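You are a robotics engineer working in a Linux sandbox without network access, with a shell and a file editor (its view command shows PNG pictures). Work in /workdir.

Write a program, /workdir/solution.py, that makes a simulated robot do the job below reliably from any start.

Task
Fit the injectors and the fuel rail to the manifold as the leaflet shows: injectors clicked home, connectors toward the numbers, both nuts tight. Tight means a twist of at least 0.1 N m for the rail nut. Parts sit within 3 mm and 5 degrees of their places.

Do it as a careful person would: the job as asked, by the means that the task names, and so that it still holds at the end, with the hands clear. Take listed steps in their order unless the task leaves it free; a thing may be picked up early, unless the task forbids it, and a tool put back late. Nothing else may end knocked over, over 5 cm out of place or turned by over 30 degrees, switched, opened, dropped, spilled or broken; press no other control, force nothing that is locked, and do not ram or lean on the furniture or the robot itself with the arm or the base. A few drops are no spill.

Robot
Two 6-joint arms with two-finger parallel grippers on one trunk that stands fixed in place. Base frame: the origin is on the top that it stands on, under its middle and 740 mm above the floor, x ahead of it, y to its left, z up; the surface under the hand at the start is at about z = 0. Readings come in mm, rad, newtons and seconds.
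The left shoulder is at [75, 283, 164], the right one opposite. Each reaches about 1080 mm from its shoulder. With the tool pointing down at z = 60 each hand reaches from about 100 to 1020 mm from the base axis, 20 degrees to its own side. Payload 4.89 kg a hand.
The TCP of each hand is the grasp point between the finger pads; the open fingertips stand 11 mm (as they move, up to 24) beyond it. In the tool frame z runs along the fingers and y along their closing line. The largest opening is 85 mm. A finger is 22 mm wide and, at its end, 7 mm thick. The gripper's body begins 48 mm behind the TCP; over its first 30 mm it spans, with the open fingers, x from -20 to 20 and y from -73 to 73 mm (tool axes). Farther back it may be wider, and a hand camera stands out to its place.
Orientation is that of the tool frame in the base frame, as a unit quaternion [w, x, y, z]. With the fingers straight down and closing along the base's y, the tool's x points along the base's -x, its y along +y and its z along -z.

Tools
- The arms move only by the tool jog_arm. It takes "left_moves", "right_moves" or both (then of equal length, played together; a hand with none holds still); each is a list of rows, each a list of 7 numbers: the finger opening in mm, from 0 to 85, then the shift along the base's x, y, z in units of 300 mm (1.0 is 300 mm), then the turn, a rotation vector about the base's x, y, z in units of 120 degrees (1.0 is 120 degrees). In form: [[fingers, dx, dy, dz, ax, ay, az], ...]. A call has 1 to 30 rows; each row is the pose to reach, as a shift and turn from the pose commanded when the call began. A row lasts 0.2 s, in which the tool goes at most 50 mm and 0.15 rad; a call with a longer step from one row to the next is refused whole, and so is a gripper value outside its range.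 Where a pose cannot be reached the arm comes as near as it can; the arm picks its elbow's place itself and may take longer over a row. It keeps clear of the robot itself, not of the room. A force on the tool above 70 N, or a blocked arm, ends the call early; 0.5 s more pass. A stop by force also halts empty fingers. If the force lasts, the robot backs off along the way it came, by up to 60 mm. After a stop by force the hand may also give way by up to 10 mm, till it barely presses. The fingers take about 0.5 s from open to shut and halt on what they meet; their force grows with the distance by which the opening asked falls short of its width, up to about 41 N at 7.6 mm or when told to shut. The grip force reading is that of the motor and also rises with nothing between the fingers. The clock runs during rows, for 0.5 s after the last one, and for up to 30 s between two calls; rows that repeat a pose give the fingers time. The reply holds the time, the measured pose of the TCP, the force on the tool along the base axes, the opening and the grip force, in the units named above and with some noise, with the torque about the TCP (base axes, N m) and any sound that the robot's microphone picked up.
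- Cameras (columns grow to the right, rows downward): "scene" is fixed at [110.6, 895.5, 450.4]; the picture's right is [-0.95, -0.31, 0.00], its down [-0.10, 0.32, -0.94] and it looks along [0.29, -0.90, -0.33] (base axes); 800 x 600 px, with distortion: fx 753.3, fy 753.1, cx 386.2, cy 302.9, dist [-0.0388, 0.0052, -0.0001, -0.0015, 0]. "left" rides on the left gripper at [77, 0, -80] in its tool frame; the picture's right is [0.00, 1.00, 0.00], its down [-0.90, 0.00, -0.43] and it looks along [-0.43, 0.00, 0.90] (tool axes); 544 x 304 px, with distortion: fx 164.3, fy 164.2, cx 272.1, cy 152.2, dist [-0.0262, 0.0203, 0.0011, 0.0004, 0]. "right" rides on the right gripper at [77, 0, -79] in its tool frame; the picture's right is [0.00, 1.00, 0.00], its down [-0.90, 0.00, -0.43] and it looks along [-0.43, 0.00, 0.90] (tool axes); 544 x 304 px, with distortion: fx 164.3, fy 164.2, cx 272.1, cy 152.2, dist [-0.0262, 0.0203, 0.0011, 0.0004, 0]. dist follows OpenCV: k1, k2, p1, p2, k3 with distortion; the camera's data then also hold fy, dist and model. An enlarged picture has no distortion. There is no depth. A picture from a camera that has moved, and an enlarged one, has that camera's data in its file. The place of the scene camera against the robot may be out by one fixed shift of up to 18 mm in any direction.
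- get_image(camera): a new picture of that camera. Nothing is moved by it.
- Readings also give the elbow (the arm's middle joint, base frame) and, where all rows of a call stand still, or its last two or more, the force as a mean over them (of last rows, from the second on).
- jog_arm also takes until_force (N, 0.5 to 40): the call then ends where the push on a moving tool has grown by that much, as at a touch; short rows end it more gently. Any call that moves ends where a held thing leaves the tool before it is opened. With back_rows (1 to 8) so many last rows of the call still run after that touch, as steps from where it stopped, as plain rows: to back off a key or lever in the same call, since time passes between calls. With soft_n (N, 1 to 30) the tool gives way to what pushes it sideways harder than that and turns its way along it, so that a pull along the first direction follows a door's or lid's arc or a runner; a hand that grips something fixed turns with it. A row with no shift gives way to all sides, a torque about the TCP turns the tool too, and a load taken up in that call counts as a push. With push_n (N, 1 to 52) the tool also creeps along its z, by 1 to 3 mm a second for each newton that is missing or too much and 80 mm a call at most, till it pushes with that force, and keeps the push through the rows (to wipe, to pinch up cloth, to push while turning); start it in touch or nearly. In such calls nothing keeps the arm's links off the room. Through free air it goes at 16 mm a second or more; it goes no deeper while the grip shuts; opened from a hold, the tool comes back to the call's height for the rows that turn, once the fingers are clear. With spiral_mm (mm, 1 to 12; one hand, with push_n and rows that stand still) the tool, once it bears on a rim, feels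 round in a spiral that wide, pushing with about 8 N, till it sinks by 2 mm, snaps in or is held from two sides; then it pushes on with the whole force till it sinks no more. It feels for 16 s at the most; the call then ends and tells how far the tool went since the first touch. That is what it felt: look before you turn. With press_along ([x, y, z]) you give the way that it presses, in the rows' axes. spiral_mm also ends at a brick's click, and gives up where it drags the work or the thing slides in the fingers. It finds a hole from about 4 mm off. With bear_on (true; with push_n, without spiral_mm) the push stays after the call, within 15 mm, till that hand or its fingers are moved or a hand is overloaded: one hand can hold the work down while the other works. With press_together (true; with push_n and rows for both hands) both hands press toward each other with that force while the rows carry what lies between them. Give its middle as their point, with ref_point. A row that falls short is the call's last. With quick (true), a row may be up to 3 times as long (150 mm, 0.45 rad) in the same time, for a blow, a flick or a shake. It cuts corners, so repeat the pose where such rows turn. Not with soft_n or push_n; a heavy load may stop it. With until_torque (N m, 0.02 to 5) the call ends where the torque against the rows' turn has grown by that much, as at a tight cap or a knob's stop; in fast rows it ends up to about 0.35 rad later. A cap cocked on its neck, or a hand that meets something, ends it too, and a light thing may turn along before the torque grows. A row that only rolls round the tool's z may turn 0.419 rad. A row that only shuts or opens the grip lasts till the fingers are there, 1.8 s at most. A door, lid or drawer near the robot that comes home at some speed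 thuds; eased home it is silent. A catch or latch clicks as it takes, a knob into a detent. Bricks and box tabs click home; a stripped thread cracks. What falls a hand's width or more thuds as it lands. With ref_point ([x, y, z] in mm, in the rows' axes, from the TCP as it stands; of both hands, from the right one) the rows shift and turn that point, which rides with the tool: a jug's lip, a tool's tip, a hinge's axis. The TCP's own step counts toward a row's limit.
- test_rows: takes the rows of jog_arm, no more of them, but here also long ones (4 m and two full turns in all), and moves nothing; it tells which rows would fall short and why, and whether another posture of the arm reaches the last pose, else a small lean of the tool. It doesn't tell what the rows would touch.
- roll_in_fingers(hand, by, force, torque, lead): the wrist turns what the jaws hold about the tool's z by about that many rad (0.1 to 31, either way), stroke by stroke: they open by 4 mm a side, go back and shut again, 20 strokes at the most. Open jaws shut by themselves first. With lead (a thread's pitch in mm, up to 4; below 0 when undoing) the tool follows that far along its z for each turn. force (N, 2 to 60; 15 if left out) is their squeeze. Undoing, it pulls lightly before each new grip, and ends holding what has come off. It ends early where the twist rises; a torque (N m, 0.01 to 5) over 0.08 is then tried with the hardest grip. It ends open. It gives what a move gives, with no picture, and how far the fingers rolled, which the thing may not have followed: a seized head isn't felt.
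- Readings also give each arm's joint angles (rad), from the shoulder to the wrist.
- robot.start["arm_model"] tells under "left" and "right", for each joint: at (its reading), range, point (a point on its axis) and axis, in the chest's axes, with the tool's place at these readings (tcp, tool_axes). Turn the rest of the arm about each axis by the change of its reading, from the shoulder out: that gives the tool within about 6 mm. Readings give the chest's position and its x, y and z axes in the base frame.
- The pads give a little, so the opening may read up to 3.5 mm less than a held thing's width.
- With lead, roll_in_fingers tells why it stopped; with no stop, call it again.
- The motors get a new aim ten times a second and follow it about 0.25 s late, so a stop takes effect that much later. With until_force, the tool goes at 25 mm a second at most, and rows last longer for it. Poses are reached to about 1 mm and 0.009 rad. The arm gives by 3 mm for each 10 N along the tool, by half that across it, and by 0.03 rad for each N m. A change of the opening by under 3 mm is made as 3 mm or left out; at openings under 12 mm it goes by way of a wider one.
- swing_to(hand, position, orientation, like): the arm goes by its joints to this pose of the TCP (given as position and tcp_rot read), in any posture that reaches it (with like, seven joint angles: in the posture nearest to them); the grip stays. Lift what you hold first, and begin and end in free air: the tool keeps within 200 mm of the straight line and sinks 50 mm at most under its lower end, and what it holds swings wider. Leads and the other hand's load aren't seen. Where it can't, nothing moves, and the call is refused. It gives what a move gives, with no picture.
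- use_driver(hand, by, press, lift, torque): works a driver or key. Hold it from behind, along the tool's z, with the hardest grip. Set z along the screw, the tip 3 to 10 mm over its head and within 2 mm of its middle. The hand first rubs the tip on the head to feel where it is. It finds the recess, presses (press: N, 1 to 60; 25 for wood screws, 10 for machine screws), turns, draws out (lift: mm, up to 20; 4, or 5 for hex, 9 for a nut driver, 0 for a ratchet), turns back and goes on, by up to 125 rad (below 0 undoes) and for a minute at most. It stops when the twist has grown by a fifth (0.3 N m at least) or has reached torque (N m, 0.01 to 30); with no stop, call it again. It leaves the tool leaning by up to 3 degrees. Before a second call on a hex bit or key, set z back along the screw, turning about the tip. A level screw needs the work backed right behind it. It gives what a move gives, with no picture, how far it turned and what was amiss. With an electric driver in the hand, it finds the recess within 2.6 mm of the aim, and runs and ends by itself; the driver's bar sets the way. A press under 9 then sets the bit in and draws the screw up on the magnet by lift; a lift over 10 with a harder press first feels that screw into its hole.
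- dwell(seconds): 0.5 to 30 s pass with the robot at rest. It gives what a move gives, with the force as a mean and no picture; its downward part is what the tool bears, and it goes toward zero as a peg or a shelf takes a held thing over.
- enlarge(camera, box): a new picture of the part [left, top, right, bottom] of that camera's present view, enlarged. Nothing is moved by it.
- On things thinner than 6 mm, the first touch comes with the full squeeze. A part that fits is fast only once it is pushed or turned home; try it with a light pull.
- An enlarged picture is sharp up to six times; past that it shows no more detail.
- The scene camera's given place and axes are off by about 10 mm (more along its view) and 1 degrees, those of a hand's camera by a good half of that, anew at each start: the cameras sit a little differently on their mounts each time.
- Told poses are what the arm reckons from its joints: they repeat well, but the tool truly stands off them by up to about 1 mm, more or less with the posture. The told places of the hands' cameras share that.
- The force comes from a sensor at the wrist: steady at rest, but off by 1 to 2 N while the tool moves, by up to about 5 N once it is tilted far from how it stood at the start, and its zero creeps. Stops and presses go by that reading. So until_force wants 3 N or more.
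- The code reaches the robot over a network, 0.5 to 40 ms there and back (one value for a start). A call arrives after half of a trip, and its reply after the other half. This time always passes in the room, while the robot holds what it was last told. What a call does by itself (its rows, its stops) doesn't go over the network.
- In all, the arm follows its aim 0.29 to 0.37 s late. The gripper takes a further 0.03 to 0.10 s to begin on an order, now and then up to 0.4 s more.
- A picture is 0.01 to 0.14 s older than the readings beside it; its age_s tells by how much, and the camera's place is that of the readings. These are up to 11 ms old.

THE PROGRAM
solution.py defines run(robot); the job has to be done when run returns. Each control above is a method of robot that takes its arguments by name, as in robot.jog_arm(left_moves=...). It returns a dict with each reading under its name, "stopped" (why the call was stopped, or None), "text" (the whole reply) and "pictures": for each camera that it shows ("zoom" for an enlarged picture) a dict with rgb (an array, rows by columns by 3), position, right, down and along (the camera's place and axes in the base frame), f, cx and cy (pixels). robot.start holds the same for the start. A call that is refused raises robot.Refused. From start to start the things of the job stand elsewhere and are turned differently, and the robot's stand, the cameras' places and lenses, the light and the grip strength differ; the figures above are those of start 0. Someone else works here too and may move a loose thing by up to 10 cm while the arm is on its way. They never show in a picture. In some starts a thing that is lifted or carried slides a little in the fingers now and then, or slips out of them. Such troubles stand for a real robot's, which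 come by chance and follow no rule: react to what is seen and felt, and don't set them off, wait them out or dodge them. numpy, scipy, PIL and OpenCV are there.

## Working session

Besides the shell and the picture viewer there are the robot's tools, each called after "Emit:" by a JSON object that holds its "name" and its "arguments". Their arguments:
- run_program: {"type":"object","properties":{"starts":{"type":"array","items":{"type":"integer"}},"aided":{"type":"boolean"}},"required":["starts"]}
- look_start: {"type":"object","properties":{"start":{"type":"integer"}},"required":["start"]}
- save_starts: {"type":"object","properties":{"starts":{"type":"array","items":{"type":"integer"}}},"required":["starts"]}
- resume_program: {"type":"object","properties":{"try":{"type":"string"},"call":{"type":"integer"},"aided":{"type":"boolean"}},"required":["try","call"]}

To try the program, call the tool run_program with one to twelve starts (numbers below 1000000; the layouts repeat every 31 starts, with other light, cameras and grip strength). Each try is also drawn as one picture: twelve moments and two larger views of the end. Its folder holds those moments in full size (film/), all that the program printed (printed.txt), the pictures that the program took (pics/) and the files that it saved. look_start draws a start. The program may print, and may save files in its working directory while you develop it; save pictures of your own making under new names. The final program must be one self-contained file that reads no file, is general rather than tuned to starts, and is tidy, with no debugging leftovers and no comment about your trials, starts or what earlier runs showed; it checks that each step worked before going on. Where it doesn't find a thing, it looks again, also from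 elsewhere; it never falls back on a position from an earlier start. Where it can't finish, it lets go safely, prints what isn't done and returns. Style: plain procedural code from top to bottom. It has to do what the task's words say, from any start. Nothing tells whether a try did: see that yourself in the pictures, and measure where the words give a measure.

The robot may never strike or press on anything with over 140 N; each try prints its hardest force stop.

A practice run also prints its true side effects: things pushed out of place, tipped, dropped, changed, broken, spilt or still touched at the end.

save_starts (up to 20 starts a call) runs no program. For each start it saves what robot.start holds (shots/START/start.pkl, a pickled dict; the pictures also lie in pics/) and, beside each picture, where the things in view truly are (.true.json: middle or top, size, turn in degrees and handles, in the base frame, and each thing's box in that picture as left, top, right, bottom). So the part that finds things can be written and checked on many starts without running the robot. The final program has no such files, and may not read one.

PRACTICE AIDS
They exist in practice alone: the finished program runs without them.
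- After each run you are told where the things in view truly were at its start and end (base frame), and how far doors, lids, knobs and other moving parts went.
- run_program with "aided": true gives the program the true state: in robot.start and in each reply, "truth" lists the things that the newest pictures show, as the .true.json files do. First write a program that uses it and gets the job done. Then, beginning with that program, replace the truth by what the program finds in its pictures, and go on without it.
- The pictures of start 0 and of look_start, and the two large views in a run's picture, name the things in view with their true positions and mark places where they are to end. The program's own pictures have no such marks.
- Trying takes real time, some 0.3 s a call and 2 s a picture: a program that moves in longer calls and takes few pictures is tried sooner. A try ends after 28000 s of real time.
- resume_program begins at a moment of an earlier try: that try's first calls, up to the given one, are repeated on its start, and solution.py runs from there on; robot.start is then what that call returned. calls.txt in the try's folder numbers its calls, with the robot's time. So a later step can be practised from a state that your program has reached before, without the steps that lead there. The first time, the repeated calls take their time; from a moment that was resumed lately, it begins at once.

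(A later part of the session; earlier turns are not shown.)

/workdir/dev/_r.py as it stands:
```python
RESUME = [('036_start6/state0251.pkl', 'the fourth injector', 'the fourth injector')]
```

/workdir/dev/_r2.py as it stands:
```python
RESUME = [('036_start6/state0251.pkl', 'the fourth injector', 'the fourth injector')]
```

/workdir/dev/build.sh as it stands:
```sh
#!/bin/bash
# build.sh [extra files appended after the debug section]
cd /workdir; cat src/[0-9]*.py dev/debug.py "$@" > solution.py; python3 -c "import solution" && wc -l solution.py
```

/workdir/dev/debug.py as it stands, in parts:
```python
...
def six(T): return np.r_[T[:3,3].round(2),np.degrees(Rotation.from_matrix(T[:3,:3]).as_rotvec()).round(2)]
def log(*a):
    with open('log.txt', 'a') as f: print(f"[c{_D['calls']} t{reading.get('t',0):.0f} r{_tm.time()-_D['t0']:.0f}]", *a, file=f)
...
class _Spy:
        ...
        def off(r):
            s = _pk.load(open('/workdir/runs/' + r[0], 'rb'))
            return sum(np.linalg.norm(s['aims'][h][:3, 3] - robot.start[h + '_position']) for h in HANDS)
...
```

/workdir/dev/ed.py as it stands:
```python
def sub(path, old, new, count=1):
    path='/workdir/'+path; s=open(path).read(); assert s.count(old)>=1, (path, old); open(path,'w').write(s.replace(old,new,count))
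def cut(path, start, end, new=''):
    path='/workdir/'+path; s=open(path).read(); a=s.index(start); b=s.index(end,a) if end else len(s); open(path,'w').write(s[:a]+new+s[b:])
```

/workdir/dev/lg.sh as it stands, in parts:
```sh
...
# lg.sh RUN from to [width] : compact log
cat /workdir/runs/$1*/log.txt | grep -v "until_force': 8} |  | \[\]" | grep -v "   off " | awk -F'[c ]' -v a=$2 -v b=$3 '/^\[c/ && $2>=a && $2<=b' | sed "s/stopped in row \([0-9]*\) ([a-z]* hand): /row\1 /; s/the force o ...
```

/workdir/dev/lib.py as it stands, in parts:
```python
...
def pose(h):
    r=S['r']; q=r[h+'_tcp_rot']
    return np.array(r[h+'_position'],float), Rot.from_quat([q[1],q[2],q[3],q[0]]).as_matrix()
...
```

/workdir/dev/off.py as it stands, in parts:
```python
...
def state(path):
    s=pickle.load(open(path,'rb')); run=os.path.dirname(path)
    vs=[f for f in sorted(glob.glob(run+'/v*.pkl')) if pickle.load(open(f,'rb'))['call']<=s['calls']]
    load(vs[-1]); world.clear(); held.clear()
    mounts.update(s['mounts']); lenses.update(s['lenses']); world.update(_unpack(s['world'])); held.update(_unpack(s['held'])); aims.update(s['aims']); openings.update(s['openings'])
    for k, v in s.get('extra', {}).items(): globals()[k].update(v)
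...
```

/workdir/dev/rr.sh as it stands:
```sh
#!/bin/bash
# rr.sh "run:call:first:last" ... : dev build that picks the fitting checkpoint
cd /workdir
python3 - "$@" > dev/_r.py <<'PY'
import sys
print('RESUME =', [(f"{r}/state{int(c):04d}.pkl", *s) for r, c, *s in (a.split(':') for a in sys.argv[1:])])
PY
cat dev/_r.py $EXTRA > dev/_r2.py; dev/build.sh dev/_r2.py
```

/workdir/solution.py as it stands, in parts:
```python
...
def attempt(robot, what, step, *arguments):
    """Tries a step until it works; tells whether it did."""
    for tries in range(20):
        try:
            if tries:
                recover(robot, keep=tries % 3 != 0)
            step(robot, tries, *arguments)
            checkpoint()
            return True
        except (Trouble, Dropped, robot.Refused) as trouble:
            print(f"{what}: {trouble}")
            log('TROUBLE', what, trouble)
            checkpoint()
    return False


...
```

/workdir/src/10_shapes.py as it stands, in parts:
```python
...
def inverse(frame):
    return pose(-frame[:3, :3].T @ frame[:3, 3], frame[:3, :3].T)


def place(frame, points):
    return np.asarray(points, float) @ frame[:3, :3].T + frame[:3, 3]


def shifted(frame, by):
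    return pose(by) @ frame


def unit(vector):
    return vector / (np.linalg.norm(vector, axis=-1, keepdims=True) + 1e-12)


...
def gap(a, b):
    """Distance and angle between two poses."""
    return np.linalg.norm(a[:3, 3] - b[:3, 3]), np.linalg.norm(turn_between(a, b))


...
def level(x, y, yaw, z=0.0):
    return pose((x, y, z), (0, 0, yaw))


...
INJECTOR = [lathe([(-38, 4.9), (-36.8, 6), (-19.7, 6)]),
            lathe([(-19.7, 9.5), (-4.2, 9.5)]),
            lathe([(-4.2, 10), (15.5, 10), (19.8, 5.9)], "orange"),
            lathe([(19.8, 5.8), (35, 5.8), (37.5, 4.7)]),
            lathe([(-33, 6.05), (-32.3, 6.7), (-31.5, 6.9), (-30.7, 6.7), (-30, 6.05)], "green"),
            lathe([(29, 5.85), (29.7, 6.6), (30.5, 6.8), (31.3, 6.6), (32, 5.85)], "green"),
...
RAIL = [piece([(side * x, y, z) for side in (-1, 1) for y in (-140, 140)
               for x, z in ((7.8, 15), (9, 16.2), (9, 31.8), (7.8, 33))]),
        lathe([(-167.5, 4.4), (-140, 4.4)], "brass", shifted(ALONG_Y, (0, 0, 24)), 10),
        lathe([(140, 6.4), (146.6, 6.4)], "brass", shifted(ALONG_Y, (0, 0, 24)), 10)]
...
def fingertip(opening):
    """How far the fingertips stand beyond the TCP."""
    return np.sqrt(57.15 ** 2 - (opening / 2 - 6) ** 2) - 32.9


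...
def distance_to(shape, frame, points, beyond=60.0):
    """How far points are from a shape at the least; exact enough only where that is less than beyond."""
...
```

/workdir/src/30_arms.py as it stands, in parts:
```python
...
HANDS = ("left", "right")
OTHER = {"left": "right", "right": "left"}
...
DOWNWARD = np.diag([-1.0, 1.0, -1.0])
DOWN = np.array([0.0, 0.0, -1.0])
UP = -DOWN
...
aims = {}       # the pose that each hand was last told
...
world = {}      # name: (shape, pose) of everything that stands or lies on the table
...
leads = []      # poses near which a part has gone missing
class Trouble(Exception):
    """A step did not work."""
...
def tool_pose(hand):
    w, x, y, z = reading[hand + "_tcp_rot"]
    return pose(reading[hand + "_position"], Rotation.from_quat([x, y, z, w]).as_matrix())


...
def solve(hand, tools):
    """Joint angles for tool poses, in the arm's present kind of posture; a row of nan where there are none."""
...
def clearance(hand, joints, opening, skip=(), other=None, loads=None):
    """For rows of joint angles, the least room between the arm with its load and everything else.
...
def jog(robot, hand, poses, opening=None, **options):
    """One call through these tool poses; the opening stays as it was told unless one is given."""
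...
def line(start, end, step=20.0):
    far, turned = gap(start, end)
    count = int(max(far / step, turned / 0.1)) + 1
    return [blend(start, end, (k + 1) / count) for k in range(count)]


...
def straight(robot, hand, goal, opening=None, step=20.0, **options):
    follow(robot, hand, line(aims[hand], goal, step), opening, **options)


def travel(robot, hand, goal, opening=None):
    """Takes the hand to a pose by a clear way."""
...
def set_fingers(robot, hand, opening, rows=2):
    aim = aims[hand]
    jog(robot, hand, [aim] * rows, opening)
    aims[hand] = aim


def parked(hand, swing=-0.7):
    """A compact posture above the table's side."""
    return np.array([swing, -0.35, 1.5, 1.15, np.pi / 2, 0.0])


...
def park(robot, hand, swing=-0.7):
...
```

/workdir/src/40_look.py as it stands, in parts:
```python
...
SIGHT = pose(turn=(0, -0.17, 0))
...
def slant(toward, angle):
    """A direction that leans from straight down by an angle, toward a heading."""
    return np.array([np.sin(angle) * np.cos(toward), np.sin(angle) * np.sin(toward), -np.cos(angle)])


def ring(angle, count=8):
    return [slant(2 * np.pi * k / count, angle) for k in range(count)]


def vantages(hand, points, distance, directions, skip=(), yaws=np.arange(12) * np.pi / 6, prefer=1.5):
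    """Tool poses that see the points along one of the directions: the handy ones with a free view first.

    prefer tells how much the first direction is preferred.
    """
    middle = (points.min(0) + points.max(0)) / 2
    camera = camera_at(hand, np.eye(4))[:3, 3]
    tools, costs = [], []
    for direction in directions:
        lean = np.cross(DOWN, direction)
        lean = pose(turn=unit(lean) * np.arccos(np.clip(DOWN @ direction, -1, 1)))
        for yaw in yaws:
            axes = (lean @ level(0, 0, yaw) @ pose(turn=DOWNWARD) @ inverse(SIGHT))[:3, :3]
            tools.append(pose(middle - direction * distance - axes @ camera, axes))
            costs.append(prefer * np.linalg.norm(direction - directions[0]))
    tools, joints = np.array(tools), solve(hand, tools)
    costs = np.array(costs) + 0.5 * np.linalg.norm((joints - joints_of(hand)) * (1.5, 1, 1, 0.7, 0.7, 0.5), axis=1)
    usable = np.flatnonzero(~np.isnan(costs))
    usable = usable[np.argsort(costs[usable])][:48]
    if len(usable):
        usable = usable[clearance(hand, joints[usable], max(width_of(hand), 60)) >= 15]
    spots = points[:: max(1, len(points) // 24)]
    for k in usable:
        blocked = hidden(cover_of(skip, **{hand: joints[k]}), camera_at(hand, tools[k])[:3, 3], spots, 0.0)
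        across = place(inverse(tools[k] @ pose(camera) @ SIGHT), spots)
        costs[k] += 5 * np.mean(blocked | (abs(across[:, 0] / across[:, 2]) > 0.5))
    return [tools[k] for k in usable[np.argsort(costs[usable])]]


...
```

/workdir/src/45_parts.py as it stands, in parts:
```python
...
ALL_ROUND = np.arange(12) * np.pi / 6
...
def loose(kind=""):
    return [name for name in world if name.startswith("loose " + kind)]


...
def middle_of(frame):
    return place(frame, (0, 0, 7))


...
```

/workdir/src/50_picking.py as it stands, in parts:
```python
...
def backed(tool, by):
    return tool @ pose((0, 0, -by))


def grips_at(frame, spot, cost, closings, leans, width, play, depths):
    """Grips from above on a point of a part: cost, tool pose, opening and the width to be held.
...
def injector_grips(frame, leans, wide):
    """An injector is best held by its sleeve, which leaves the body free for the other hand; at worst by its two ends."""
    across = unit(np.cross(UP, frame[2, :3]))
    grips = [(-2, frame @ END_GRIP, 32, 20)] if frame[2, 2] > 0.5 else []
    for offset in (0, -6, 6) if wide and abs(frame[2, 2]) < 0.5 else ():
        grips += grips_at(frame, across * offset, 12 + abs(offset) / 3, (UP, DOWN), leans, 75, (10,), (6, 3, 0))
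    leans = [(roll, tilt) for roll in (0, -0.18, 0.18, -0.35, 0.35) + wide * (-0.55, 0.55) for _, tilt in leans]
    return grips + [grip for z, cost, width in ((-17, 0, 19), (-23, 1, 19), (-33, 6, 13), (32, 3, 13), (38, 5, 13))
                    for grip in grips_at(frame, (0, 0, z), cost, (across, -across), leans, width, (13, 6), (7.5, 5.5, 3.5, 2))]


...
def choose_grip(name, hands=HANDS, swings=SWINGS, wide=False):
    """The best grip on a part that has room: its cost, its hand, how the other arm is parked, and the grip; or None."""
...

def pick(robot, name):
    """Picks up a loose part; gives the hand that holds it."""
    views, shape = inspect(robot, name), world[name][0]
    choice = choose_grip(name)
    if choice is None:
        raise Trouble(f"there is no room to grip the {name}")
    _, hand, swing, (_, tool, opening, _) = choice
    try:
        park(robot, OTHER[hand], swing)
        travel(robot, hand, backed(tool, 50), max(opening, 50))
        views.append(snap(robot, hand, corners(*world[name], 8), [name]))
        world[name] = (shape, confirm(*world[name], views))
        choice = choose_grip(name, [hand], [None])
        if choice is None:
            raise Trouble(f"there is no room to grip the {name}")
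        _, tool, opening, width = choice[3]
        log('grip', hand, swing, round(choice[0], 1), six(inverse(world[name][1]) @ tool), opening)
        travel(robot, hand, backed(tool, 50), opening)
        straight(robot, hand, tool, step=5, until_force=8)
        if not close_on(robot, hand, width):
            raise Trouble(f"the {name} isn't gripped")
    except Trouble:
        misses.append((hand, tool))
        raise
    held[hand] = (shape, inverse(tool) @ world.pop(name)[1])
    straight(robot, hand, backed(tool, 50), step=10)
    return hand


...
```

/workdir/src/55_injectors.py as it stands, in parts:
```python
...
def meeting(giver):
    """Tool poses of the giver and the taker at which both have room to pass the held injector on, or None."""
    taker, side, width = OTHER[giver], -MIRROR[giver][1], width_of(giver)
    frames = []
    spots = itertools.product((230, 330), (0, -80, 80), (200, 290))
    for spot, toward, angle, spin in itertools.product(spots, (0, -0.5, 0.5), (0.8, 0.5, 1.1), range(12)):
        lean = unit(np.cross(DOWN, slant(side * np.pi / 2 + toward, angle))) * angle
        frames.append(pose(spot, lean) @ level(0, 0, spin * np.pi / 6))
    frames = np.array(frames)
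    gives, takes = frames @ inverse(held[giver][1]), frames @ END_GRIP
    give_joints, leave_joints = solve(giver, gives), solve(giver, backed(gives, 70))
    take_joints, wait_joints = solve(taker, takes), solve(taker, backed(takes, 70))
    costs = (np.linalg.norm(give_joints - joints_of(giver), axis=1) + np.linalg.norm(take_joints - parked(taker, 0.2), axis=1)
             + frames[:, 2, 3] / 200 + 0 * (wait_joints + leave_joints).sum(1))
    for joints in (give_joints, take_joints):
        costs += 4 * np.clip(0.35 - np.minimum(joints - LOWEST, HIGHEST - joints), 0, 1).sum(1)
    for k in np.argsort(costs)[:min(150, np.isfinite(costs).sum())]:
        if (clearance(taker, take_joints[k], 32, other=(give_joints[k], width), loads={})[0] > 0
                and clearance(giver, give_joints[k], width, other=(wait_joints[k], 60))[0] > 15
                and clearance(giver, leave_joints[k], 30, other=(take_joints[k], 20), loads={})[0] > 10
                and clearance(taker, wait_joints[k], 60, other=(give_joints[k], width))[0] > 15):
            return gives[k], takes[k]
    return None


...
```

```bash
cd /workdir; cp -r src /workdir/dev/src_039; python3 - <<'E'
import sys; sys.path.insert(0,'dev')
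from ed import *
sub('src/40_look.py','''def vantages(hand,''','''def leaning(direction):
    """The turn that takes straight down to a direction."""
    return pose(turn=unit(np.cross(DOWN, direction)) * np.arccos(np.clip(DOWN @ direction, -1, 1)))


def vantages(hand,''')
sub('src/40_look.py','''    for direction in directions:
        lean = np.cross(DOWN, direction)
        lean = pose(turn=unit(lean) * np.arccos(np.clip(DOWN @ direction, -1, 1)))
        for yaw in yaws:
            axes = (lean @ level(0, 0, yaw) @ pose(turn=DOWNWARD) @ inverse(SIGHT))[:3, :3]
            tools.append(pose(middle - direction * distance - axes @ camera, axes))
            costs.append(prefer * np.linalg.norm(direction - directions[0]))
''','''    for direction, yaw in itertools.product(directions, yaws):
        axes = (leaning(direction) @ level(0, 0, yaw) @ pose(turn=DOWNWARD) @ inverse(SIGHT))[:3, :3]
        tools.append(pose(middle - direction * distance - axes @ camera, axes))
        costs.append(prefer * np.linalg.norm(direction - directions[0]))
''')
sub('src/55_injectors.py','''    frames = []
    spots = itertools.product((230, 330), (0, -80, 80), (200, 290))
    for spot, toward, angle, spin in itertools.product(spots, (0, -0.5, 0.5), (0.8, 0.5, 1.1), range(12)):
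        lean = unit(np.cross(DOWN, slant(side * np.pi / 2 + toward, angle))) * angle
        frames.append(pose(spot, lean) @ level(0, 0, spin * np.pi / 6))
    frames = np.array(frames)
''','''    spots = itertools.product((230, 330), (0, -80, 80), (200, 290))
    frames = np.array([pose(spot) @ leaning(slant(side * np.pi / 2 + toward, angle)) @ level(0, 0, spin)
                       for spot, toward, angle, spin in itertools.product(spots, (0, -0.5, 0.5), (0.8, 0.5, 1.1), ALL_ROUND)])
''')
sub('src/50_picking.py','''def pick(robot, name):''','''def drag_out(robot, name):
    """Draws a part toward the open, with shut fingertips pressed on its top; it has to be looked for again."""
    frame = world.pop(name)[1]
    leads.append(frame)
    middle, steps = middle_of(frame), np.linspace(0, 1, 6)[:, None]
    way = max(ring(np.pi / 2, 24), key=lambda way: np.min([distance_to(*thing, middle + 80 * way * steps)
                                                           for thing in world.values()], 0).clip(max=25).sum())
    tools = np.array([backed(pose(middle + UP * 9) @ leaning(direction) @ level(0, 0, yaw) @ pose(turn=DOWNWARD), fingertip(0))
                      for direction in [DOWN] + ring(0.2) + ring(0.4) + ring(0.7) for yaw in ALL_ROUND])
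    for length, tool, hand in itertools.product((50, 25, 12), tools, HANDS):
        stroke = [shifted(tool, by) for by in length * way * steps]
        joints = solve(hand, stroke + [backed(end, by) for end in stroke[::5] for by in (15, 35, 60)])
        if not np.isnan(joints).any() and clearance(hand, joints, 0, other=(parked(OTHER[hand]), 60)).min() > 1.5:
            log('drag', hand, length, way, six(tool))
            park(robot, OTHER[hand])
            set_fingers(robot, hand, 0)
            travel(robot, hand, backed(tool, 60))
            jog(robot, hand, line(aims[hand], backed(tool, -6), 3), until_force=4)
            jog(robot, hand, line(aims[hand], shifted(aims[hand], length * way), 2), push_n=6, press_along=DOWN.tolist())
            return straight(robot, hand, backed(tool_pose(hand), 60))


def pick(robot, name):''')
sub('src/50_picking.py','''    if choice is None:
        raise Trouble(f"there is no room to grip the {name}")
    _, hand''','''    if choice is None:
        if shape is not RAIL:
            drag_out(robot, name)
        raise Trouble(f"there is no room to grip the {name}")
    _, hand''')
E
dev/rr.sh "036_start5:280:the fourth injector:the fourth injector"; cat dev/inject.py
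```

```text
2030 solution.py
# test only: lets held parts fall at random points of the way
_follow = follow
_budget = {'INJECTOR': 2, 'RAIL': 1, 'NUT': 1}
_rng = None
def follow(robot, hand, poses, opening=None, **options):
    global _rng
    if _rng is None: _rng = np.random.default_rng(int(abs(world['manifold'][1][0, 3]) * 10) if 'manifold' in world and 'loose' in ' '.join(world) else 0) if any(n.startswith('loose') for n in world) else None
    who = [f.name for f in _tb.extract_stack()[-4:-1]]
    if _rng is not None and hand in held and who[-1] == 'travel' and 'put_down' not in who:
        kind = _NAMES[id(held[hand][0])]
        if _budget[kind] and _rng.random() < (0.35 if kind == 'INJECTOR' else 0.8):
            _budget[kind] -= 1
            _follow(robot, hand, poses[:1 + _rng.integers(len(poses))], opening)
            log('INJECT drop', kind, six(load_of(hand)), 'in manifold', six(inverse(world['manifold'][1]) @ load_of(hand)))
            note(robot.jog_arm(**{hand + '_moves': [[34.0, 0, 0, 0, 0, 0, 0]] * 3}))
            set_fingers(robot, hand, 0, 3)
    return _follow(robot, hand, poses, opening, **options)
```

Emit:
{"name": "resume_program", "arguments": {"try": "036_start5", "call": 280, "aided": true}}

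```text
start 5: the program ran to its end; ended at 1846 s after 402 calls; force stops 1, the hardest at 70 N; side effects: none; picture: runs/041_start5/film.png
truly, at the start (base frame, mm): fuel rail middle [247.0, -213.0, 17.0], turned 106.0 degrees; orange injector middle [300.0, 34.0, 14.0], turned 179.0 degrees; orange injector middle [225.0, 96.0, 9.0], turned 41.0 degrees; orange injector middle [203.0, 198.0, 9.0], turned -152.0 degrees; rail nut middle [528.0, -41.0, 7.0], turned 170.0 degrees; rail nut middle [241.0, -13.0, 7.0], turned 31.0 degrees; fuel rail leaflet middle [553.0, 208.0, 133.0], turned -91.0 degrees
truly, at the end (base frame, mm): fuel rail middle [247.0, -213.0, 17.0], turned 106.0 degrees; orange injector middle [345.0, 23.0, 17.0], turned -112.0 degrees; orange injector middle [328.0, 144.0, 72.0], turned -91.0 degrees; orange injector middle [328.0, -84.0, 72.0], turned -90.0 degrees; orange injector middle [328.0, 68.0, 72.0], turned -90.0 degrees; rail nut middle [528.0, -41.0, 7.0], turned 170.0 degrees; rail nut middle [241.0, -13.0, 7.0], turned 31.0 degrees
the fourth injector: there is no room to grip the loose injector 12
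the fourth injector: there is no room to grip the loose injector 380
the fourth injector: there is no room to grip the loose injector 382
the fourth injector: there is no room to grip the loose injector 383
the fourth injector: the loose injector 384 isn't gripped
the fourth injector: there is no room to grip the loose injector 384
the fourth injector: there is no room to grip the loose injector 386
the fourth injector: there is no room to grip the loose injector 387
the fourth injector: there is no room to grip the loose injector 388
the fourth injector: there is no room to grip the loose injector 389
the fourth injector: there is no room to grip the loose injector 391
the fourth injector: there is no room to grip the loose injector 392
the fourth injector: there is no room to grip the loose injector 393
the fourth injector: there is no room to grip the loose injector 394
the fourth injector: the loose injector 396 isn't gripped
the fourth injector: there is no room to grip the loose injector 396
the fourth injector: there is no room to grip the loose injector 397
the fourth injector: there is no room to grip the loose injector 398
the fourth injector: there is no room to grip the loose injector 400
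the fourth injector: there is no room to grip the loose injector 401
Not done: the fourth injector
```

```bash
cd /workdir; cat runs/041_start5/log.txt | awk -F'[c ]' '/^\[c/ && $2>=280 && $2<=385' | sed "s/stopped in row \([0-9]*\) ([a-z]* hand): /row\1 /; s/the force on the tool changed by as much as[^|]*/FORCE /; s/'press_along': \[0.0, 0.0, -1.0\]//; s/ r[0-9]*\]/]/; s/  */ /g" | cut -c1-200
```

```text
[c281 t644] jog_arm left {'until_force': 25} | | [] [333.6, 67.9, 206.2] F [-0.2, 0.0, -0.9] M [0.01, -0.02, -0.03] op 36.0 0.0
[c286 t660] confirm [358.85 29.05 18.22 -66.58 -82.23 93.56] 0.81 0.83 [-0.01 -0.04 0.01 0.02 0.01 0.46] T-me [ 0.8 -0.4 0.1] yaw -67.0 tilt 90/90
[c286 t660] drag left 50 [-1. 0. -0.] [ 347.66 26.31 50.69 -121.25 121.25 -12.17]
[c290 t677] jog_arm left {'until_force': 4} | row22 FORCE | [] [347.6, 25.7, 51.5] F [-0.1, 0.0, 0.5] M [-0.02, -0.04, -0.02] op 0.0 36.2
[c290 t682] off left [ 0.61 -0.11 -6.81 0.23 -0.19 -0.23] F [-0.1, 0.0, 0.5]
[c291 t682] jog_arm left {'push_n': 6, } | | [] [297.2, 26.7, 32.8] F [-0.1, 0.5, 1.0] M [-0.06, -0.02, -0.03] op 0.0 36.5
[c291 t688] off left [-0.96 4.18 18.23 0. 0. 0. ] F [-0.1, 0.5, 1.0]
[c292 t689] off left [ 0.79 0.03 -4.04 -0. 0.16 -0.02] F [-0.8, 0.0, -0.8]
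[c293 t690] TROUBLE the fourth injector there is no room to grip the loose injector 12
[c302 t714] confirm [354.99 28.63 18.66 -57.28 -82.66 80.19] 0.72 0.67 [-0.01 -0.03 -0. 0.01 -0. -0.2 ] T-me [ 0.1 -0.3 -2. ] yaw -72.0 tilt 90/90
[c302 t714] drag left 50 [-1. 0. -0.] [ 343.57 26.51 51.17 -121.25 121.25 -12.17]
[c306 t732] jog_arm left {'until_force': 4} | row22 FORCE | [] [343.8, 26.9, 51.3] F [-0.2, 0.5, 0.5] M [-0.05, -0.02, -0.06] op 0.0 32.7
[c306 t737] off left [-0.39 -0.25 -6.08 -0.09 0.01 0.08] F [-0.2, 0.5, 0.5]
[c307 t737] jog_arm left {'push_n': 6, } | | [] [293.4, 26.4, 40.5] F [-0.7, 0.0, 0.3] M [0.01, -0.09, -0.03] op 0.0 33.1
[c307 t742] off left [ 0.5 2.52 10.51 0.16 -0. -0. ] F [-0.7, 0.0, 0.3]
[c308 t744] off left [-0.09 -0.81 -4.03 0. 0. 0. ] F [-0.2, 0.3, -0.6]
[c309 t745] TROUBLE the fourth injector there is no room to grip the loose injector 380
[c334 t793] confirm [344.85 30.15 19.23 -63.45 -81.55 91.33] 0.69 0.66 [-0.02 0.07 -0.03 -0.08 -0.15 -0.86] T-me [ 1.8 0.4 -1.3] yaw -68.0 tilt 90/89
[c334 t793] drag left 50 [-1. 0. -0.] [ 338.35 27.54 52.32 127.28 -127.28 -0. ]
[c338 t810] jog_arm left {'until_force': 4} | row22 FORCE | [] [338.5, 27.1, 51.3] F [0.0, 0.0, 0.7] M [0.03, 0.03, 0.01] op 0.0 37.1
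[c338 t815] off left [ 0.44 -0.15 -4.98 -0.16 0. -0.16] F [0.0, 0.0, 0.7]
[c339 t815] jog_arm left {'push_n': 6, } | | [] [288.4, 27.7, 39.3] F [0.2, 0.6, 0.2] M [-0.09, 0.05, -0.01] op 0.0 36.5
[c339 t821] off left [-0.6 0.06 12. 0. 0. 0. ] F [0.2, 0.6, 0.2]
[c340 t823] off left [-0.2 0.28 -3.6 0. 0. 0. ] F [-0.7, 0.5, -0.3]
[c341 t823] TROUBLE the fourth injector there is no room to grip the loose injector 382
[c350 t847] confirm [342.94 29.22 18.46 -57.19 -85.41 86.9 ] 0.74 0.7 [ 0. -0.03 0. -0.01 0. 0.07] T-me [ 0.8 -0.7 -1.4] yaw -67.0 tilt 90/90
[c350 t847] drag left 50 [-1. 0. -0.] [ 336.51 26.46 51.44 127.28 -127.28 -0. ]
[c354 t864] jog_arm left {'until_force': 4} | row22 FORCE | [] [337.2, 26.1, 51.3] F [-0.2, 0.5, 0.5] M [-0.04, 0.0, 0.02] op 0.0 35.7
[c354 t869] off left [ 0.36 -0.69 -5.86 -0. -0.16 -0. ] F [-0.2, 0.5, 0.5]
[c355 t869] jog_arm left {'push_n': 6, } | | [] [286.8, 26.2, 32.1] F [0.2, 0.5, 0.3] M [-0.08, 0.03, -0.02] op 0.0 34.0
[c355 t874] off left [-0.05 0.4 19.2 0.08 0.08 0.08] F [0.2, 0.5, 0.3]
[c356 t876] off left [-0.19 0.31 -3.5 0. -0. -0.08] F [-0.5, -0.1, -0.5]
[c357 t877] TROUBLE the fourth injector there is no room to grip the loose injector 383
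[c366 t898] confirm [339.28 29.78 18.47 -65.02 -81.36 89.58] 0.77 0.73 [-0.11 0.13 -0.09 -0.29 -0.11 5.53] T-me [ 0.1 -0.3 -0.5] yaw -69.0 tilt 90/90
[c368 t908] confirm [339.39 29.7 18.34 -63.55 -82.15 88.28] 0.74 0.81 [-0.1 0.15 -0.07 -0.16 -0.03 -1.77] T-me [ 0.1 -0.2 -0.6] yaw -69.0 tilt 90/90
[c368 t908] grip right -0.7 18.4 [ -1.61 -15.42 53.95 -107.3 -96.66 -43.55] 19
[c370 t912] jog_arm right {'until_force': 8} | | [] [289.6, 10.4, 34.1] F [0.2, -0.6, -1.4] M [0.07, -0.07, 0.08] op 19.0 0.1
[c371 t916] TROUBLE the fourth injector the loose injector 384 isn't gripped
[c373 t917] jog_arm right {'until_force': 25} | | [] [249.4, -4.0, 75.4] F [0.6, -0.6, -1.1] M [0.09, 0.02, 0.08] op 25.8 0.1
[c379 t944] confirm [349.28 29.13 18.37 -68.5 -74.51 83.47] 0.77 0.81 [-0. -0. -0.01 0.02 -0.01 0.5 ] T-me [ 0.2 0.1 -0.5] yaw -78.0 tilt 90/89
[c379 t944] drag left 50 [-1. 0. -0.] [ 342.43 27.69 51.4 127.28 -127.28 -0. ]
[c382 t957] jog_arm left {'until_force': 4} | row23 FORCE | [] [342.7, 27.5, 51.1] F [-0.4, 0.1, 1.0] M [-0.02, -0.01, 0.03] op 0.0 33.8
[c382 t962] off left [ 0.19 -0.27 -5.7 -0.16 0. 0.16] F [-0.4, 0.1, 1.0]
[c383 t962] jog_arm left {'push_n': 6, } | | [] [292.2, 27.6, 29.4] F [0.0, 0.3, 0.1] M [-0.04, 0.02, 0.01] op 0.0 34.2
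[c383 t968] off left [-0.1 0.44 21.7 -0. 0. -0.16] F [0.0, 0.3, 0.1]
[c384 t969] off left [-0.2 -0.12 -4.2 0. 0. 0. ] F [-0.3, 0.5, -0.5]
[c385 t970] TROUBLE the fourth injector there is no room to grip the loose injector 384
```

```bash
cd /workdir; grep "push_n\|70 N\|grip \|drag" runs/041_start5/log.txt | tail -32 | sed "s/'press_along': \[0.0, 0.0, -1.0\]//; s/ r[0-9]*\]/]/; s/  */ /g" | cut -c1-200; grep confirm runs/041_start5/log.txt | awk '{print $5,$6,$7}' | tr '\n' ';'
```

```text
[c468 t1220] TROUBLE the fourth injector there is no room to grip the loose injector 389
[c494 t1268] drag left 50 [-1. 0. -0.] [ 346.92 33.08 51.47 -121.25 121.25 -12.17]
[c499 t1290] jog_arm left {'push_n': 6, } | | [] [297.7, 32.8, 34.9] F [-0.1, 0.4, 0.3] M [-0.06, -0.02, -0.04] op 0.0 35.5
[c501 t1298] TROUBLE the fourth injector there is no room to grip the loose injector 391
[c511 t1324] drag left 50 [-1. 0. -0.] [ 344.78 34.6 51.16 -121.25 121.25 -12.17]
[c516 t1346] jog_arm left {'push_n': 6, } | | [] [294.6, 35.0, 35.1] F [-0.5, 0.0, 0.2] M [0.0, -0.05, -0.02] op 0.0 33.0
[c518 t1354] TROUBLE the fourth injector there is no room to grip the loose injector 392
[c528 t1381] drag left 50 [-1. 0. -0.] [ 343.68 33.86 51.73 127.28 -127.28 -0. ]
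[c533 t1403] jog_arm left {'push_n': 6, } | | [] [294.2, 33.8, 34.2] F [-0.1, 0.9, 0.1] M [-0.14, 0.01, 0.02] op 0.0 37.4
[c535 t1411] TROUBLE the fourth injector there is no room to grip the loose injector 393
[c545 t1439] drag left 50 [-1. 0. -0.] [ 339.82 33.26 51.24 127.28 -127.28 -0. ]
[c550 t1464] jog_arm left {'push_n': 6, } | | [] [289.9, 33.1, 35.8] F [0.4, 0.0, 0.0] M [-0.01, 0.08, 0.01] op 0.0 37.1
[c552 t1472] TROUBLE the fourth injector there is no room to grip the loose injector 394
[c581 t1534] grip left -0.7 20.7 [ 8.91 17.38 48.66 63.93 -104.66 37.95] 19
[c591 t1562] drag left 50 [-1. 0. -0.] [ 338.72 32.43 50.89 -119.18 119.18 -0. ]
[c596 t1584] jog_arm left {'push_n': 6, } | | [] [288.6, 31.7, 26.3] F [-0.3, 0.2, -0.4] M [-0.02, -0.04, -0.02] op 0.0 36.7
[c598 t1592] TROUBLE the fourth injector there is no room to grip the loose injector 396
[c608 t1620] drag left 50 [-1. 0. -0.] [ 347.88 33.26 51.75 -119.18 119.18 -0. ]
[c613 t1644] jog_arm left {'push_n': 6, } | | [] [297.5, 33.7, 36.9] F [0.2, -0.1, 0.3] M [0.01, 0.03, -0.02] op 0.0 34.6
[c615 t1652] TROUBLE the fourth injector there is no room to grip the loose injector 397
[c624 t1676] drag left 50 [-1. 0. -0.] [ 344.37 32.51 51.36 -119.18 119.18 -0. ]
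[c629 t1702] jog_arm left {'push_n': 6, } | | [] [294.3, 32.5, 31.3] F [0.1, 0.1, -0.9] M [0.0, 0.03, -0.01] op 0.0 37.0
[c631 t1710] TROUBLE the fourth injector there is no room to grip the loose injector 398
[c657 t1757] drag left 50 [-1. 0. -0.] [ 344.02 33.34 51.25 -121.25 121.25 -12.17]
[c662 t1780] jog_arm left {'push_n': 6, } | | [] [294.0, 33.2, 38.6] F [-0.3, -0.1, 0.6] M [0.01, -0.03, -0.01] op 0.0 36.5
[c664 t1788] TROUBLE the fourth injector there is no room to grip the loose injector 400
[c674 t1815] drag left 50 [-1. 0. -0.] [ 343.69 33.45 51.81 127.28 -127.28 -0. ]
[c679 t1837] jog_arm left {'push_n': 6, } | stopped in row 7 (left hand): the force on the tool passed its limit at 70 | ['stops so far: 1, the hardest at 70 N'] [334.6, 33.1, 51.2] F [0.0, 0.3, -0.2]
[c680 t1839] jog_arm left {} | | ['stops so far: 1, the hardest at 70 N'] [334.0, 33.4, 115.1] F [0.7, 0.0, -0.7] M [0.02, 0.12, -0.01] op 0.0 33.6
[c681 t1841] jog_arm left {} | | ['stops so far: 1, the hardest at 70 N'] [335.5, 33.2, 111.1] F [0.6, -0.3, 0.2] M [0.04, 0.11, 0.0] op 0.0 34.0
[c681 t1842] TROUBLE the fourth injector there is no room to grip the loose injector 401
[c682 t1842] jog_arm left {} | | ['stops so far: 1, the hardest at 70 N'] [385.7, 518.3, 480.9] F [0.3, -0.6, -0.7] M [0.09, 0.06, -0.01] op 0.0 34.0
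[358.85 29.05 18.22;[354.99 28.63 18.66;[344.85 30.15 19.23;[342.94 29.22 18.46;[339.28 29.78 18.47;[339.39 29.7 18.34;[349.28 29.13 18.37;[355.77 24.52 18.36;[350.18 27.07 17.88;[356.85 34.76 18.6;[359.33 32.51 18.66;[358.19 30.53 18.92;[356.03 32.02 18.48;[350.42 31.97 18.74;[346.46 31.06 18.16;[341.05 30.02 18.6;[341.16 29.97 18.22;[348.93 34.35 18.38;[358.23 37.09 19.25;[354.72 35.39 18.88;[355.64 32. 18.65;[350.18 30.84 18.7;
```

```bash
cd /workdir; python3 - <<'E'
import sys; sys.path.insert(0,'dev')
from ed import *
cut('src/50_picking.py','def drag_out(robot, name):','def pick(robot, name):','''def sweep_out(robot, name):
    """Pushes a nut or an injector toward the open with shut fingers; it has to be looked for again."""
    shape, frame = world.pop(name)
    leads.append(frame)
    middle, steps = middle_of(frame), np.linspace(0, 1, 6)[:, None]
    way = max(ring(np.pi / 2, 24), key=lambda way: np.min([distance_to(*thing, middle + 80 * way * steps)
                                                           for thing in world.values()], 0).clip(max=25).sum())
    # The fingertips' edge goes behind the nut, or behind the injector's body or its connector.
    spots = [middle - 11 * way + rise * UP for rise in (-2, 3)]
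    if shape is INJECTOR:
        spots = [min(place(frame, [(0, 0, -22.5), (0, 0, 21)]), key=way.dot) + 7 * UP, place(frame, (20, 0, 6)) - 12 * way]
    tilts, yaws = (0.2, 0, 0.4, -0.2, 0.6, -0.4, 0.8), np.arange(4) * np.pi / 2
    for length, spot, tilt, aside, yaw, hand in itertools.product((50, 30, 15), spots, tilts, (0, -5, 5, -10, 10), yaws, HANDS):
        tip = pose(spot, UP * np.arctan2(way[1], way[0])) @ pose(turn=(0, tilt, 0)) @ level(-11, aside, yaw)
        stroke = [shifted(tip @ pose(UP * fingertip(0), DOWNWARD), by) for by in length * way * steps]
        joints = solve(hand, stroke + [backed(end, by) for end in stroke[::5] for by in (15, 35, 60)])
        if not np.isnan(joints).any() and clearance(hand, joints, 0, other=(parked(OTHER[hand]), 60)).min() > 1.5:
            log('sweep', hand, length, way, spot, tilt, aside, yaw)
            park(robot, OTHER[hand])
            set_fingers(robot, hand, 0)
            travel(robot, hand, backed(stroke[0], 60))
            jog(robot, hand, line(aims[hand], backed(stroke[0], -1), 3), until_force=4)
            jog(robot, hand, line(aims[hand], shifted(aims[hand], length * way), 2), until_force=8)
            return straight(robot, hand, backed(tool_pose(hand), 60))


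''')
sub('src/50_picking.py','drag_out(robot','sweep_out(robot')
sub('src/50_picking.py','''    return grips + [grip for z, cost, width in ((-17, 0, 19), (-23, 1, 19), (-33, 6, 13), (32, 3, 13), (38, 5, 13))
                    for grip in grips_at(frame, (0, 0, z), cost, (across, -across), leans, width, (13, 6), (7.5, 5.5, 3.5, 2))]''','''    return grips + [grip for z, cost, width in ((-17, 0, 19), (-23, 1, 19), (-33, 6, 13), (32, 3, 13), (38, 5, 13))
                    for grip in grips_at(frame, (0, 0, z), cost, (across, -across), leans, width, (13, 6), (7.5, 5.5, 3.5, 2))
                    if place(inverse(grip[1]) @ frame, (0, 0, np.clip(z, -31, 30)))[2] < fingertip(width) - 1.5]''')
E
cat > dev/t30.py <<'E'
exec(open('/workdir/dev/off.py').read())
import time
class Stop(Exception): pass
def park(*a): raise Stop
for a in sys.argv[1:]:
    r,c=a.split(':'); state(f'runs/{r}/state{int(c):04d}.pkl')
    for name in loose():
        if gap(world[name][1],world['manifold'][1])[0]>150: continue
        t0=time.time(); ch=choose_grip(name); print(a,name,six(world[name][1]).round(),ch and (round(ch[0],1),ch[1],six(inverse(world[name][1])@ch[3][1]).round(0),ch[3][2:]),time.time()-t0)
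        if ch and ch[0]<9: continue
        t0=time.time()
        try: sweep_out(None,name)
        except Stop: pass
        print(time.time()-t0)
E
python3 dev/t30.py 036_start5:126 036_start5:285
```

```text
036_start5:126 loose nut 6 [240. -15.   0.   0.   0.   0.] (np.float64(0.5), 'right', array([   0.,    0.,   28.,   90., -156.,   -0.]), (28, 13)) 0.05307364463806152
036_start5:126 loose injector 10 [344.  28.  18. -71. -71.  79.] (np.float64(17.4), 'left', array([  1., -19.,  38., -67., -71., -67.]), (19, 13)) 5.491146802902222
sweep left 50 [-1.  0. -0.] [365.9   30.59  24.97] 0.4 0 0.0
1.4574823379516602
036_start5:285 loose nut 6 [240. -15.   0.   0.   0.   0.] (np.float64(0.5), 'left', array([  0.,   0.,  28.,  90., 156.,   0.]), (28, 13)) 0.03337526321411133
036_start5:285 loose injector 12 [359.  29.  19. -57. -85.  86.] None 3.9687790870666504
sweep left 50 [-1.  0. -0.] [379.39  37.61  25.49] 0.8 5 1.5707963267948966
4.619327783584595
```

```bash
cd /workdir; dev/rr.sh "036_start5:280:the fourth injector:the fourth injector"; sed -i 's/for tries in range(20)/for tries in range(6)/' solution.py
```

```text
2035 solution.py
```

Emit:
{"name": "resume_program", "arguments": {"try": "036_start5", "call": 280, "aided": true}}

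```text
start 5: the program ran to its end; ended at 1060 s after 115 calls; force stops 0; side effects: none; picture: runs/042_start5/film.png
truly, at the start (base frame, mm): fuel rail middle [247.0, -213.0, 17.0], turned 106.0 degrees; orange injector middle [300.0, 34.0, 14.0], turned 179.0 degrees; orange injector middle [225.0, 96.0, 9.0], turned 41.0 degrees; orange injector middle [203.0, 198.0, 9.0], turned -152.0 degrees; rail nut middle [528.0, -41.0, 7.0], turned 170.0 degrees; rail nut middle [241.0, -13.0, 7.0], turned 31.0 degrees; fuel rail leaflet middle [553.0, 208.0, 133.0], turned -91.0 degrees
truly, at the end (base frame, mm): fuel rail middle [247.0, -213.0, 17.0], turned 106.0 degrees; orange injector middle [357.0, 35.0, 17.0], turned -67.0 degrees; orange injector middle [328.0, 144.0, 72.0], turned -91.0 degrees; orange injector middle [328.0, -84.0, 72.0], turned -90.0 degrees; orange injector middle [328.0, 68.0, 72.0], turned -90.0 degrees; rail nut middle [528.0, -41.0, 7.0], turned 170.0 degrees; rail nut middle [241.0, -13.0, 7.0], turned 31.0 degrees
the fourth injector: there is no room to grip the loose injector 12
the fourth injector: there is no room to grip the loose injector 380
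the fourth injector: there is no room to grip the loose injector 382
the fourth injector: there is no room to grip the loose injector 383
the fourth injector: there is no room to grip the loose injector 384
the fourth injector: there is no room to grip the loose injector 385
Not done: the fourth injector
```

```bash
cd /workdir; cat runs/042_start5/log.txt | grep -v "   off " | head -50 | sed "s/stopped in row \([0-9]*\) ([a-z]* hand): /row\1 /; s/the force on the tool changed by as much as[^|]*/FORCE /; s/'press_along': \[0.0, 0.0, -1.0\]//; s/ r[0-9]*\]/]/; s/  */ /g" | cut -c1-170
```

```text
[c281 t644] jog_arm left {'until_force': 25} | | [] [333.7, 68.3, 206.4] F [-0.3, -0.2, -0.5] M [0.03, -0.01, -0.03] op 36.0 0.1
[c286 t660] confirm [358.8 29.1 18.84 -65.32 -82.23 93.06] 0.73 0.75 [-0. -0.21 0.03 -0. -0.01 -1.43] T-me [ 0.9 -0.4 -0.6] yaw -67.0 tilt 90/89
[c286 t660] sweep left 50 [-1. 0. -0.] [379.51 37.88 25.64] 0.8 5 1.5707963267948966
[c291 t687] jog_arm left {'until_force': 4} | | [] [371.0, 32.7, 49.7] F [-1.3, -0.6, 1.0] M [0.03, -0.07, -0.01] op 0.0 36.4
[c292 t692] jog_arm left {'until_force': 8} | | [] [320.3, 32.8, 49.6] F [-0.7, -0.6, 0.3] M [0.05, -0.09, -0.04] op 0.0 36.3
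[c293 t700] TROUBLE the fourth injector there is no room to grip the loose injector 12
[c303 t727] confirm [358.97 28.94 18.38 -57.23 -85.23 86.52] 0.71 0.73 [-0. -0. -0. -0.01 0. -0.14] T-me [ 0.8 -0.4 -1.3] yaw -67.0 tilt 90/90
[c303 t727] sweep left 50 [-1. 0. -0.] [379.7 37.7 25.22] 0.8 5 1.5707963267948966
[c308 t754] jog_arm left {'until_force': 4} | | [] [371.1, 32.6, 49.2] F [-1.2, -0.8, 0.7] M [0.04, -0.1, 0.01] op 0.0 32.4
[c309 t759] jog_arm left {'until_force': 8} | | [] [320.7, 32.3, 48.8] F [-1.1, -1.1, 0.8] M [0.1, -0.07, 0.03] op 0.0 32.9
[c310 t766] TROUBLE the fourth injector there is no room to grip the loose injector 380
[c336 t816] confirm [359.02 29.34 18.96 -68.91 -80.57 96.57] 0.71 0.71 [-0.02 -0.03 -0.02 -0.25 0.09 1.07] T-me [ 0.7 -0.6 -0.2] yaw -67.0 tilt 90/89
[c336 t816] sweep left 50 [-1. 0. -0.] [379.68 38.24 25.63] 0.8 5 1.5707963267948966
[c341 t841] jog_arm left {'until_force': 4} | | [] [371.4, 32.9, 49.2] F [-2.1, -0.7, 1.1] M [0.03, -0.14, 0.02] op 0.0 37.0
[c342 t846] jog_arm left {'until_force': 8} | | [] [321.6, 32.7, 49.3] F [-0.6, -0.6, 1.0] M [0.02, -0.03, -0.01] op 0.0 37.1
[c343 t853] TROUBLE the fourth injector there is no room to grip the loose injector 382
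[c353 t880] confirm [358.95 29.13 18.24 -56.99 -84.5 86.89] 0.69 0.67 [ 0. 0.01 0. 0.02 0.02 -0.31] T-me [ 0.8 -0.6 -1.1] yaw -67.0 tilt 90/89
[c353 t880] sweep left 50 [-1. 0. -0.] [379.69 37.84 24.81] 0.8 5 1.5707963267948966
[c358 t907] jog_arm left {'until_force': 4} | | [] [370.6, 32.7, 48.7] F [-1.2, -1.1, 0.3] M [0.1, -0.13, 0.05] op 0.0 34.2
[c359 t913] jog_arm left {'until_force': 8} | | [] [320.4, 32.9, 48.4] F [-1.7, -1.6, 1.1] M [0.15, -0.1, 0.09] op 0.0 33.6
[c360 t920] TROUBLE the fourth injector there is no room to grip the loose injector 383
[c370 t947] confirm [358.73 28.95 19.14 -61.71 -83.76 90.04] 0.76 0.71 [-0. -0. 0.01 0.02 0. -0.25] T-me [ 1. -0.4 -1.4] yaw -67.0 tilt 90/90
[c370 t947] sweep left 50 [-1. 0. -0.] [379.45 37.72 26.01] 0.8 5 1.5707963267948966
[c375 t974] jog_arm left {'until_force': 4} | | [] [370.4, 32.5, 49.9] F [-1.9, -1.7, 1.2] M [0.12, -0.12, 0.13] op 0.0 35.8
[c376 t978] jog_arm left {'until_force': 8} | | [] [320.6, 32.7, 49.6] F [-0.8, -1.1, 1.0] M [0.09, -0.05, 0.05] op 0.0 35.9
[c377 t985] TROUBLE the fourth injector there is no room to grip the loose injector 384
[c387 t1014] any pose [359.04 30.05 20.49 -57.84 -85.64 87.21] 0.18 0.58 T-me [ 0.7 -1.5 -3.3] yaw -67.0 tilt 90/90
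[c387 t1014] confirm [358.96 29.23 18.52 -55.93 -85.57 85.7 ] 0.74 0.76 [-0.67 1.99 0.4 0.45 0.4 -2.14] T-me [ 0.8 -0.7 -1.6] yaw -67.0 tilt 90/89
[c387 t1014] sweep left 50 [-1. 0. -0.] [379.67 38.02 25.31] 0.8 5 1.5707963267948966
[c392 t1042] jog_arm left {'until_force': 4} | | [] [371.3, 33.0, 49.4] F [-2.1, -1.2, 0.6] M [0.08, -0.21, 0.06] op 0.0 36.0
[c393 t1047] jog_arm left {'until_force': 8} | | [] [320.9, 32.7, 49.1] F [-1.5, -1.3, 0.7] M [0.1, -0.11, 0.07] op 0.0 35.0
[c394 t1054] TROUBLE the fourth injector there is no room to grip the loose injector 385
```

```bash
cd /workdir; python3 - <<'E'
import sys; sys.path.insert(0,'dev')
from ed import *
sub('src/50_picking.py','level(-11, aside, yaw)','level(-7 - 4 * abs(np.cos(yaw)), aside, yaw)')
sub('src/50_picking.py','backed(stroke[0], -1), 3)','backed(stroke[0], -3), 3)')
sub('src/50_picking.py','key=way.dot) + 7 * UP','key=way.dot) + 6 * UP')
E
dev/rr.sh "036_start5:280:the fourth injector:the fourth injector"; sed -i 's/for tries in range(20)/for tries in range(6)/' solution.py
```

```text
2035 solution.py
```

Emit:
{"name": "resume_program", "arguments": {"try": "036_start5", "call": 280, "aided": true}}

```text
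start 5: the program ran to its end; ended at 875 s after 89 calls; force stops 0; side effects: none; picture: runs/043_start5/film.png
truly, at the start (base frame, mm): fuel rail middle [247.0, -213.0, 17.0], turned 106.0 degrees; orange injector middle [300.0, 34.0, 14.0], turned 179.0 degrees; orange injector middle [225.0, 96.0, 9.0], turned 41.0 degrees; orange injector middle [203.0, 198.0, 9.0], turned -152.0 degrees; rail nut middle [528.0, -41.0, 7.0], turned 170.0 degrees; rail nut middle [241.0, -13.0, 7.0], turned 31.0 degrees; fuel rail leaflet middle [553.0, 208.0, 133.0], turned -91.0 degrees
truly, at the end (base frame, mm): fuel rail middle [247.0, -213.0, 17.0], turned 106.0 degrees; orange injector middle [328.0, -8.0, 72.0], turned -91.0 degrees; orange injector middle [328.0, 144.0, 72.0], turned -91.0 degrees; orange injector middle [328.0, -84.0, 72.0], turned -90.0 degrees; orange injector middle [328.0, 68.0, 72.0], turned -90.0 degrees; rail nut middle [528.0, -41.0, 7.0], turned 170.0 degrees; rail nut middle [241.0, -13.0, 7.0], turned 31.0 degrees
the fourth injector: there is no room to grip the loose injector 12
the fourth injector: the injector can't be passed on as it is held
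Done.
```

```bash
cd /workdir; cat runs/043_start5/log.txt | grep -v "   off " | head -40 | sed "s/stopped in row \([0-9]*\) ([a-z]* hand): /row\1 /; s/the force on the tool changed by as much as[^|]*/FORCE /; s/'press_along': \[0.0, 0.0, -1.0\]//; s/ r[0-9]*\]/]/; s/  */ /g; s/ M \[.*//" | cut -c1-150
```

```text
[c281 t644] jog_arm left {'until_force': 25} | | [] [333.7, 68.3, 206.4] F [-0.3, -0.2, -0.5]
[c286 t660] confirm [359.21 29. 17.79 -51.58 -87.64 81.69] 0.74 0.73 [-0.06 0.25 -0.01 -0.27 -0.1 -4.89] T-me [ 0.5 -0.4 -1.5] yaw -67.0 tilt 90/90
[c286 t660] sweep left 50 [-1. 0. -0.] [379.9 37.83 23.83] 0.6 5 1.5707963267948966
[c291 t680] jog_arm left {'until_force': 4} | row22 FORCE | [] [373.6, 32.3, 47.3] F [-0.8, -0.7, 1.4]
[c292 t685] jog_arm left {'until_force': 8} | row26 FORCE | [] [324.6, 32.4, 48.9] F [-1.2, -0.4, 3.5]
[c293 t692] TROUBLE the fourth injector there is no room to grip the loose injector 12
[c303 t724] confirm [316.14 23.06 18.3 -63.16 -83.9 93.86] 0.76 0.75 [ 0. -0.02 0. 0.07 0.04 0.16] T-me [ 0.8 0.7 -0.2] yaw -65.0 tilt 90/89
[c305 t746] confirm [316.16 23.19 18.4 -63.33 -84.53 93.78] 0.76 0.74 [ 0.08 -0.12 -0.07 -0.52 -0.23 0.05] T-me [ 0.8 0.6 -0.3] yaw -65.0 tilt 90/90
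[c305 t746] grip right -0.7 9.5 [ -2.6 -16.54 32.08 -76.03 -65.01 -75.67] 26
[c307 t753] jog_arm right {'until_force': 8} | | [] [287.1, 9.4, 35.5] F [-0.9, -1.0, -0.5]
[c311 t761] jog_arm right {'until_force': 5} | row16 FORCE | [] [167.7, -1.9, 27.7] F [-0.6, -0.9, 0.4]
[c313 t767] TROUBLE the fourth injector the injector can't be passed on as it is held
[c336 t816] confirm [ 190.7 21.27 9.77 -50.42 -100.02 106.64] 0.83 0.83 [-0. 0.04 -0.01 -0.06 0. -0.55] T-me [ 0.2 -0.1 0.3] yaw -45.0 tilt 90/90
[c338 t819] confirm [190.62 21.36 9.95 -47.61 -99.96 105.16] 0.79 0.76 [ 0.1 -0.2 -0.01 0.34 0.04 -2.64] T-me [ 0.3 -0.3 -0.2] yaw -45.0 tilt 90/90
[c338 t819] grip right -0.7 0.5 [ -1.75 -16.55 -16.88 -74.03 -66.6 -73.51] 32
[c340 t821] jog_arm right {'until_force': 8} | | [] [202.8, 33.4, 26.5] F [-1.0, -0.8, -0.1]
[c346 t836] measured [ 0.38 0.16 0.02 -0.42 0.07 -1.75] 0.74 T-me [0.6 0.2 0.2] yaw -179.0 tilt 29/29
[c346 t836] room [5.98]
[c348 t837] jog_arm left {'until_force': 8} | | [] [224.6, -69.2, 219.7] F [-0.6, 0.1, 0.0]
[c349 t841] both [-1.0, 0.4, 0.4] [-1.5, -2.3, -1.1] 19.7 18.7
[c356 t855] measured [-0.31 -0.22 0.4 0.29 0.27 0.26] 0.69 T-me [-0.6 0.1 -0.8] yaw -91.0 tilt 0/0
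[c358 t856] jog_arm left {'until_force': 6} | row10 FORCE | [] [334.5, -7.8, 96.8] F [-0.9, 1.2, 1.0]
[c358 t858] touch [-0.09 0.11 1.93 -0.12 0.05 -0.07]
[c360 t858] measured [ 0.08 0.1 0.31 0.49 0.82 -1.18] 0.7 T-me [-0.3 -0.4 -1.1] yaw -91.0 tilt 0/1
[c361 t858] jog_arm left {'push_n': 18, , 'soft_n': 3} | | [] [334.6, -8.0, 96.5] F [-3.7, 1.8, 17.6]
[c362 t861] jog_arm left {'push_n': 28, , 'soft_n': 3} | | ['heard: snap'] [334.4, -8.0, 95.6] F [-2.4, 3.6, 26.9]
[c362 t862] pressed True [ 0.14 0.41 1.04 0.36 0.76 -1.24]
[c367 t866] seated [-0.02 0.1 0.23 0.01 0.04 -0.74] 0.85 T-me [-0.3 -0.5 -0.2] yaw -91.0 tilt 0/0
```

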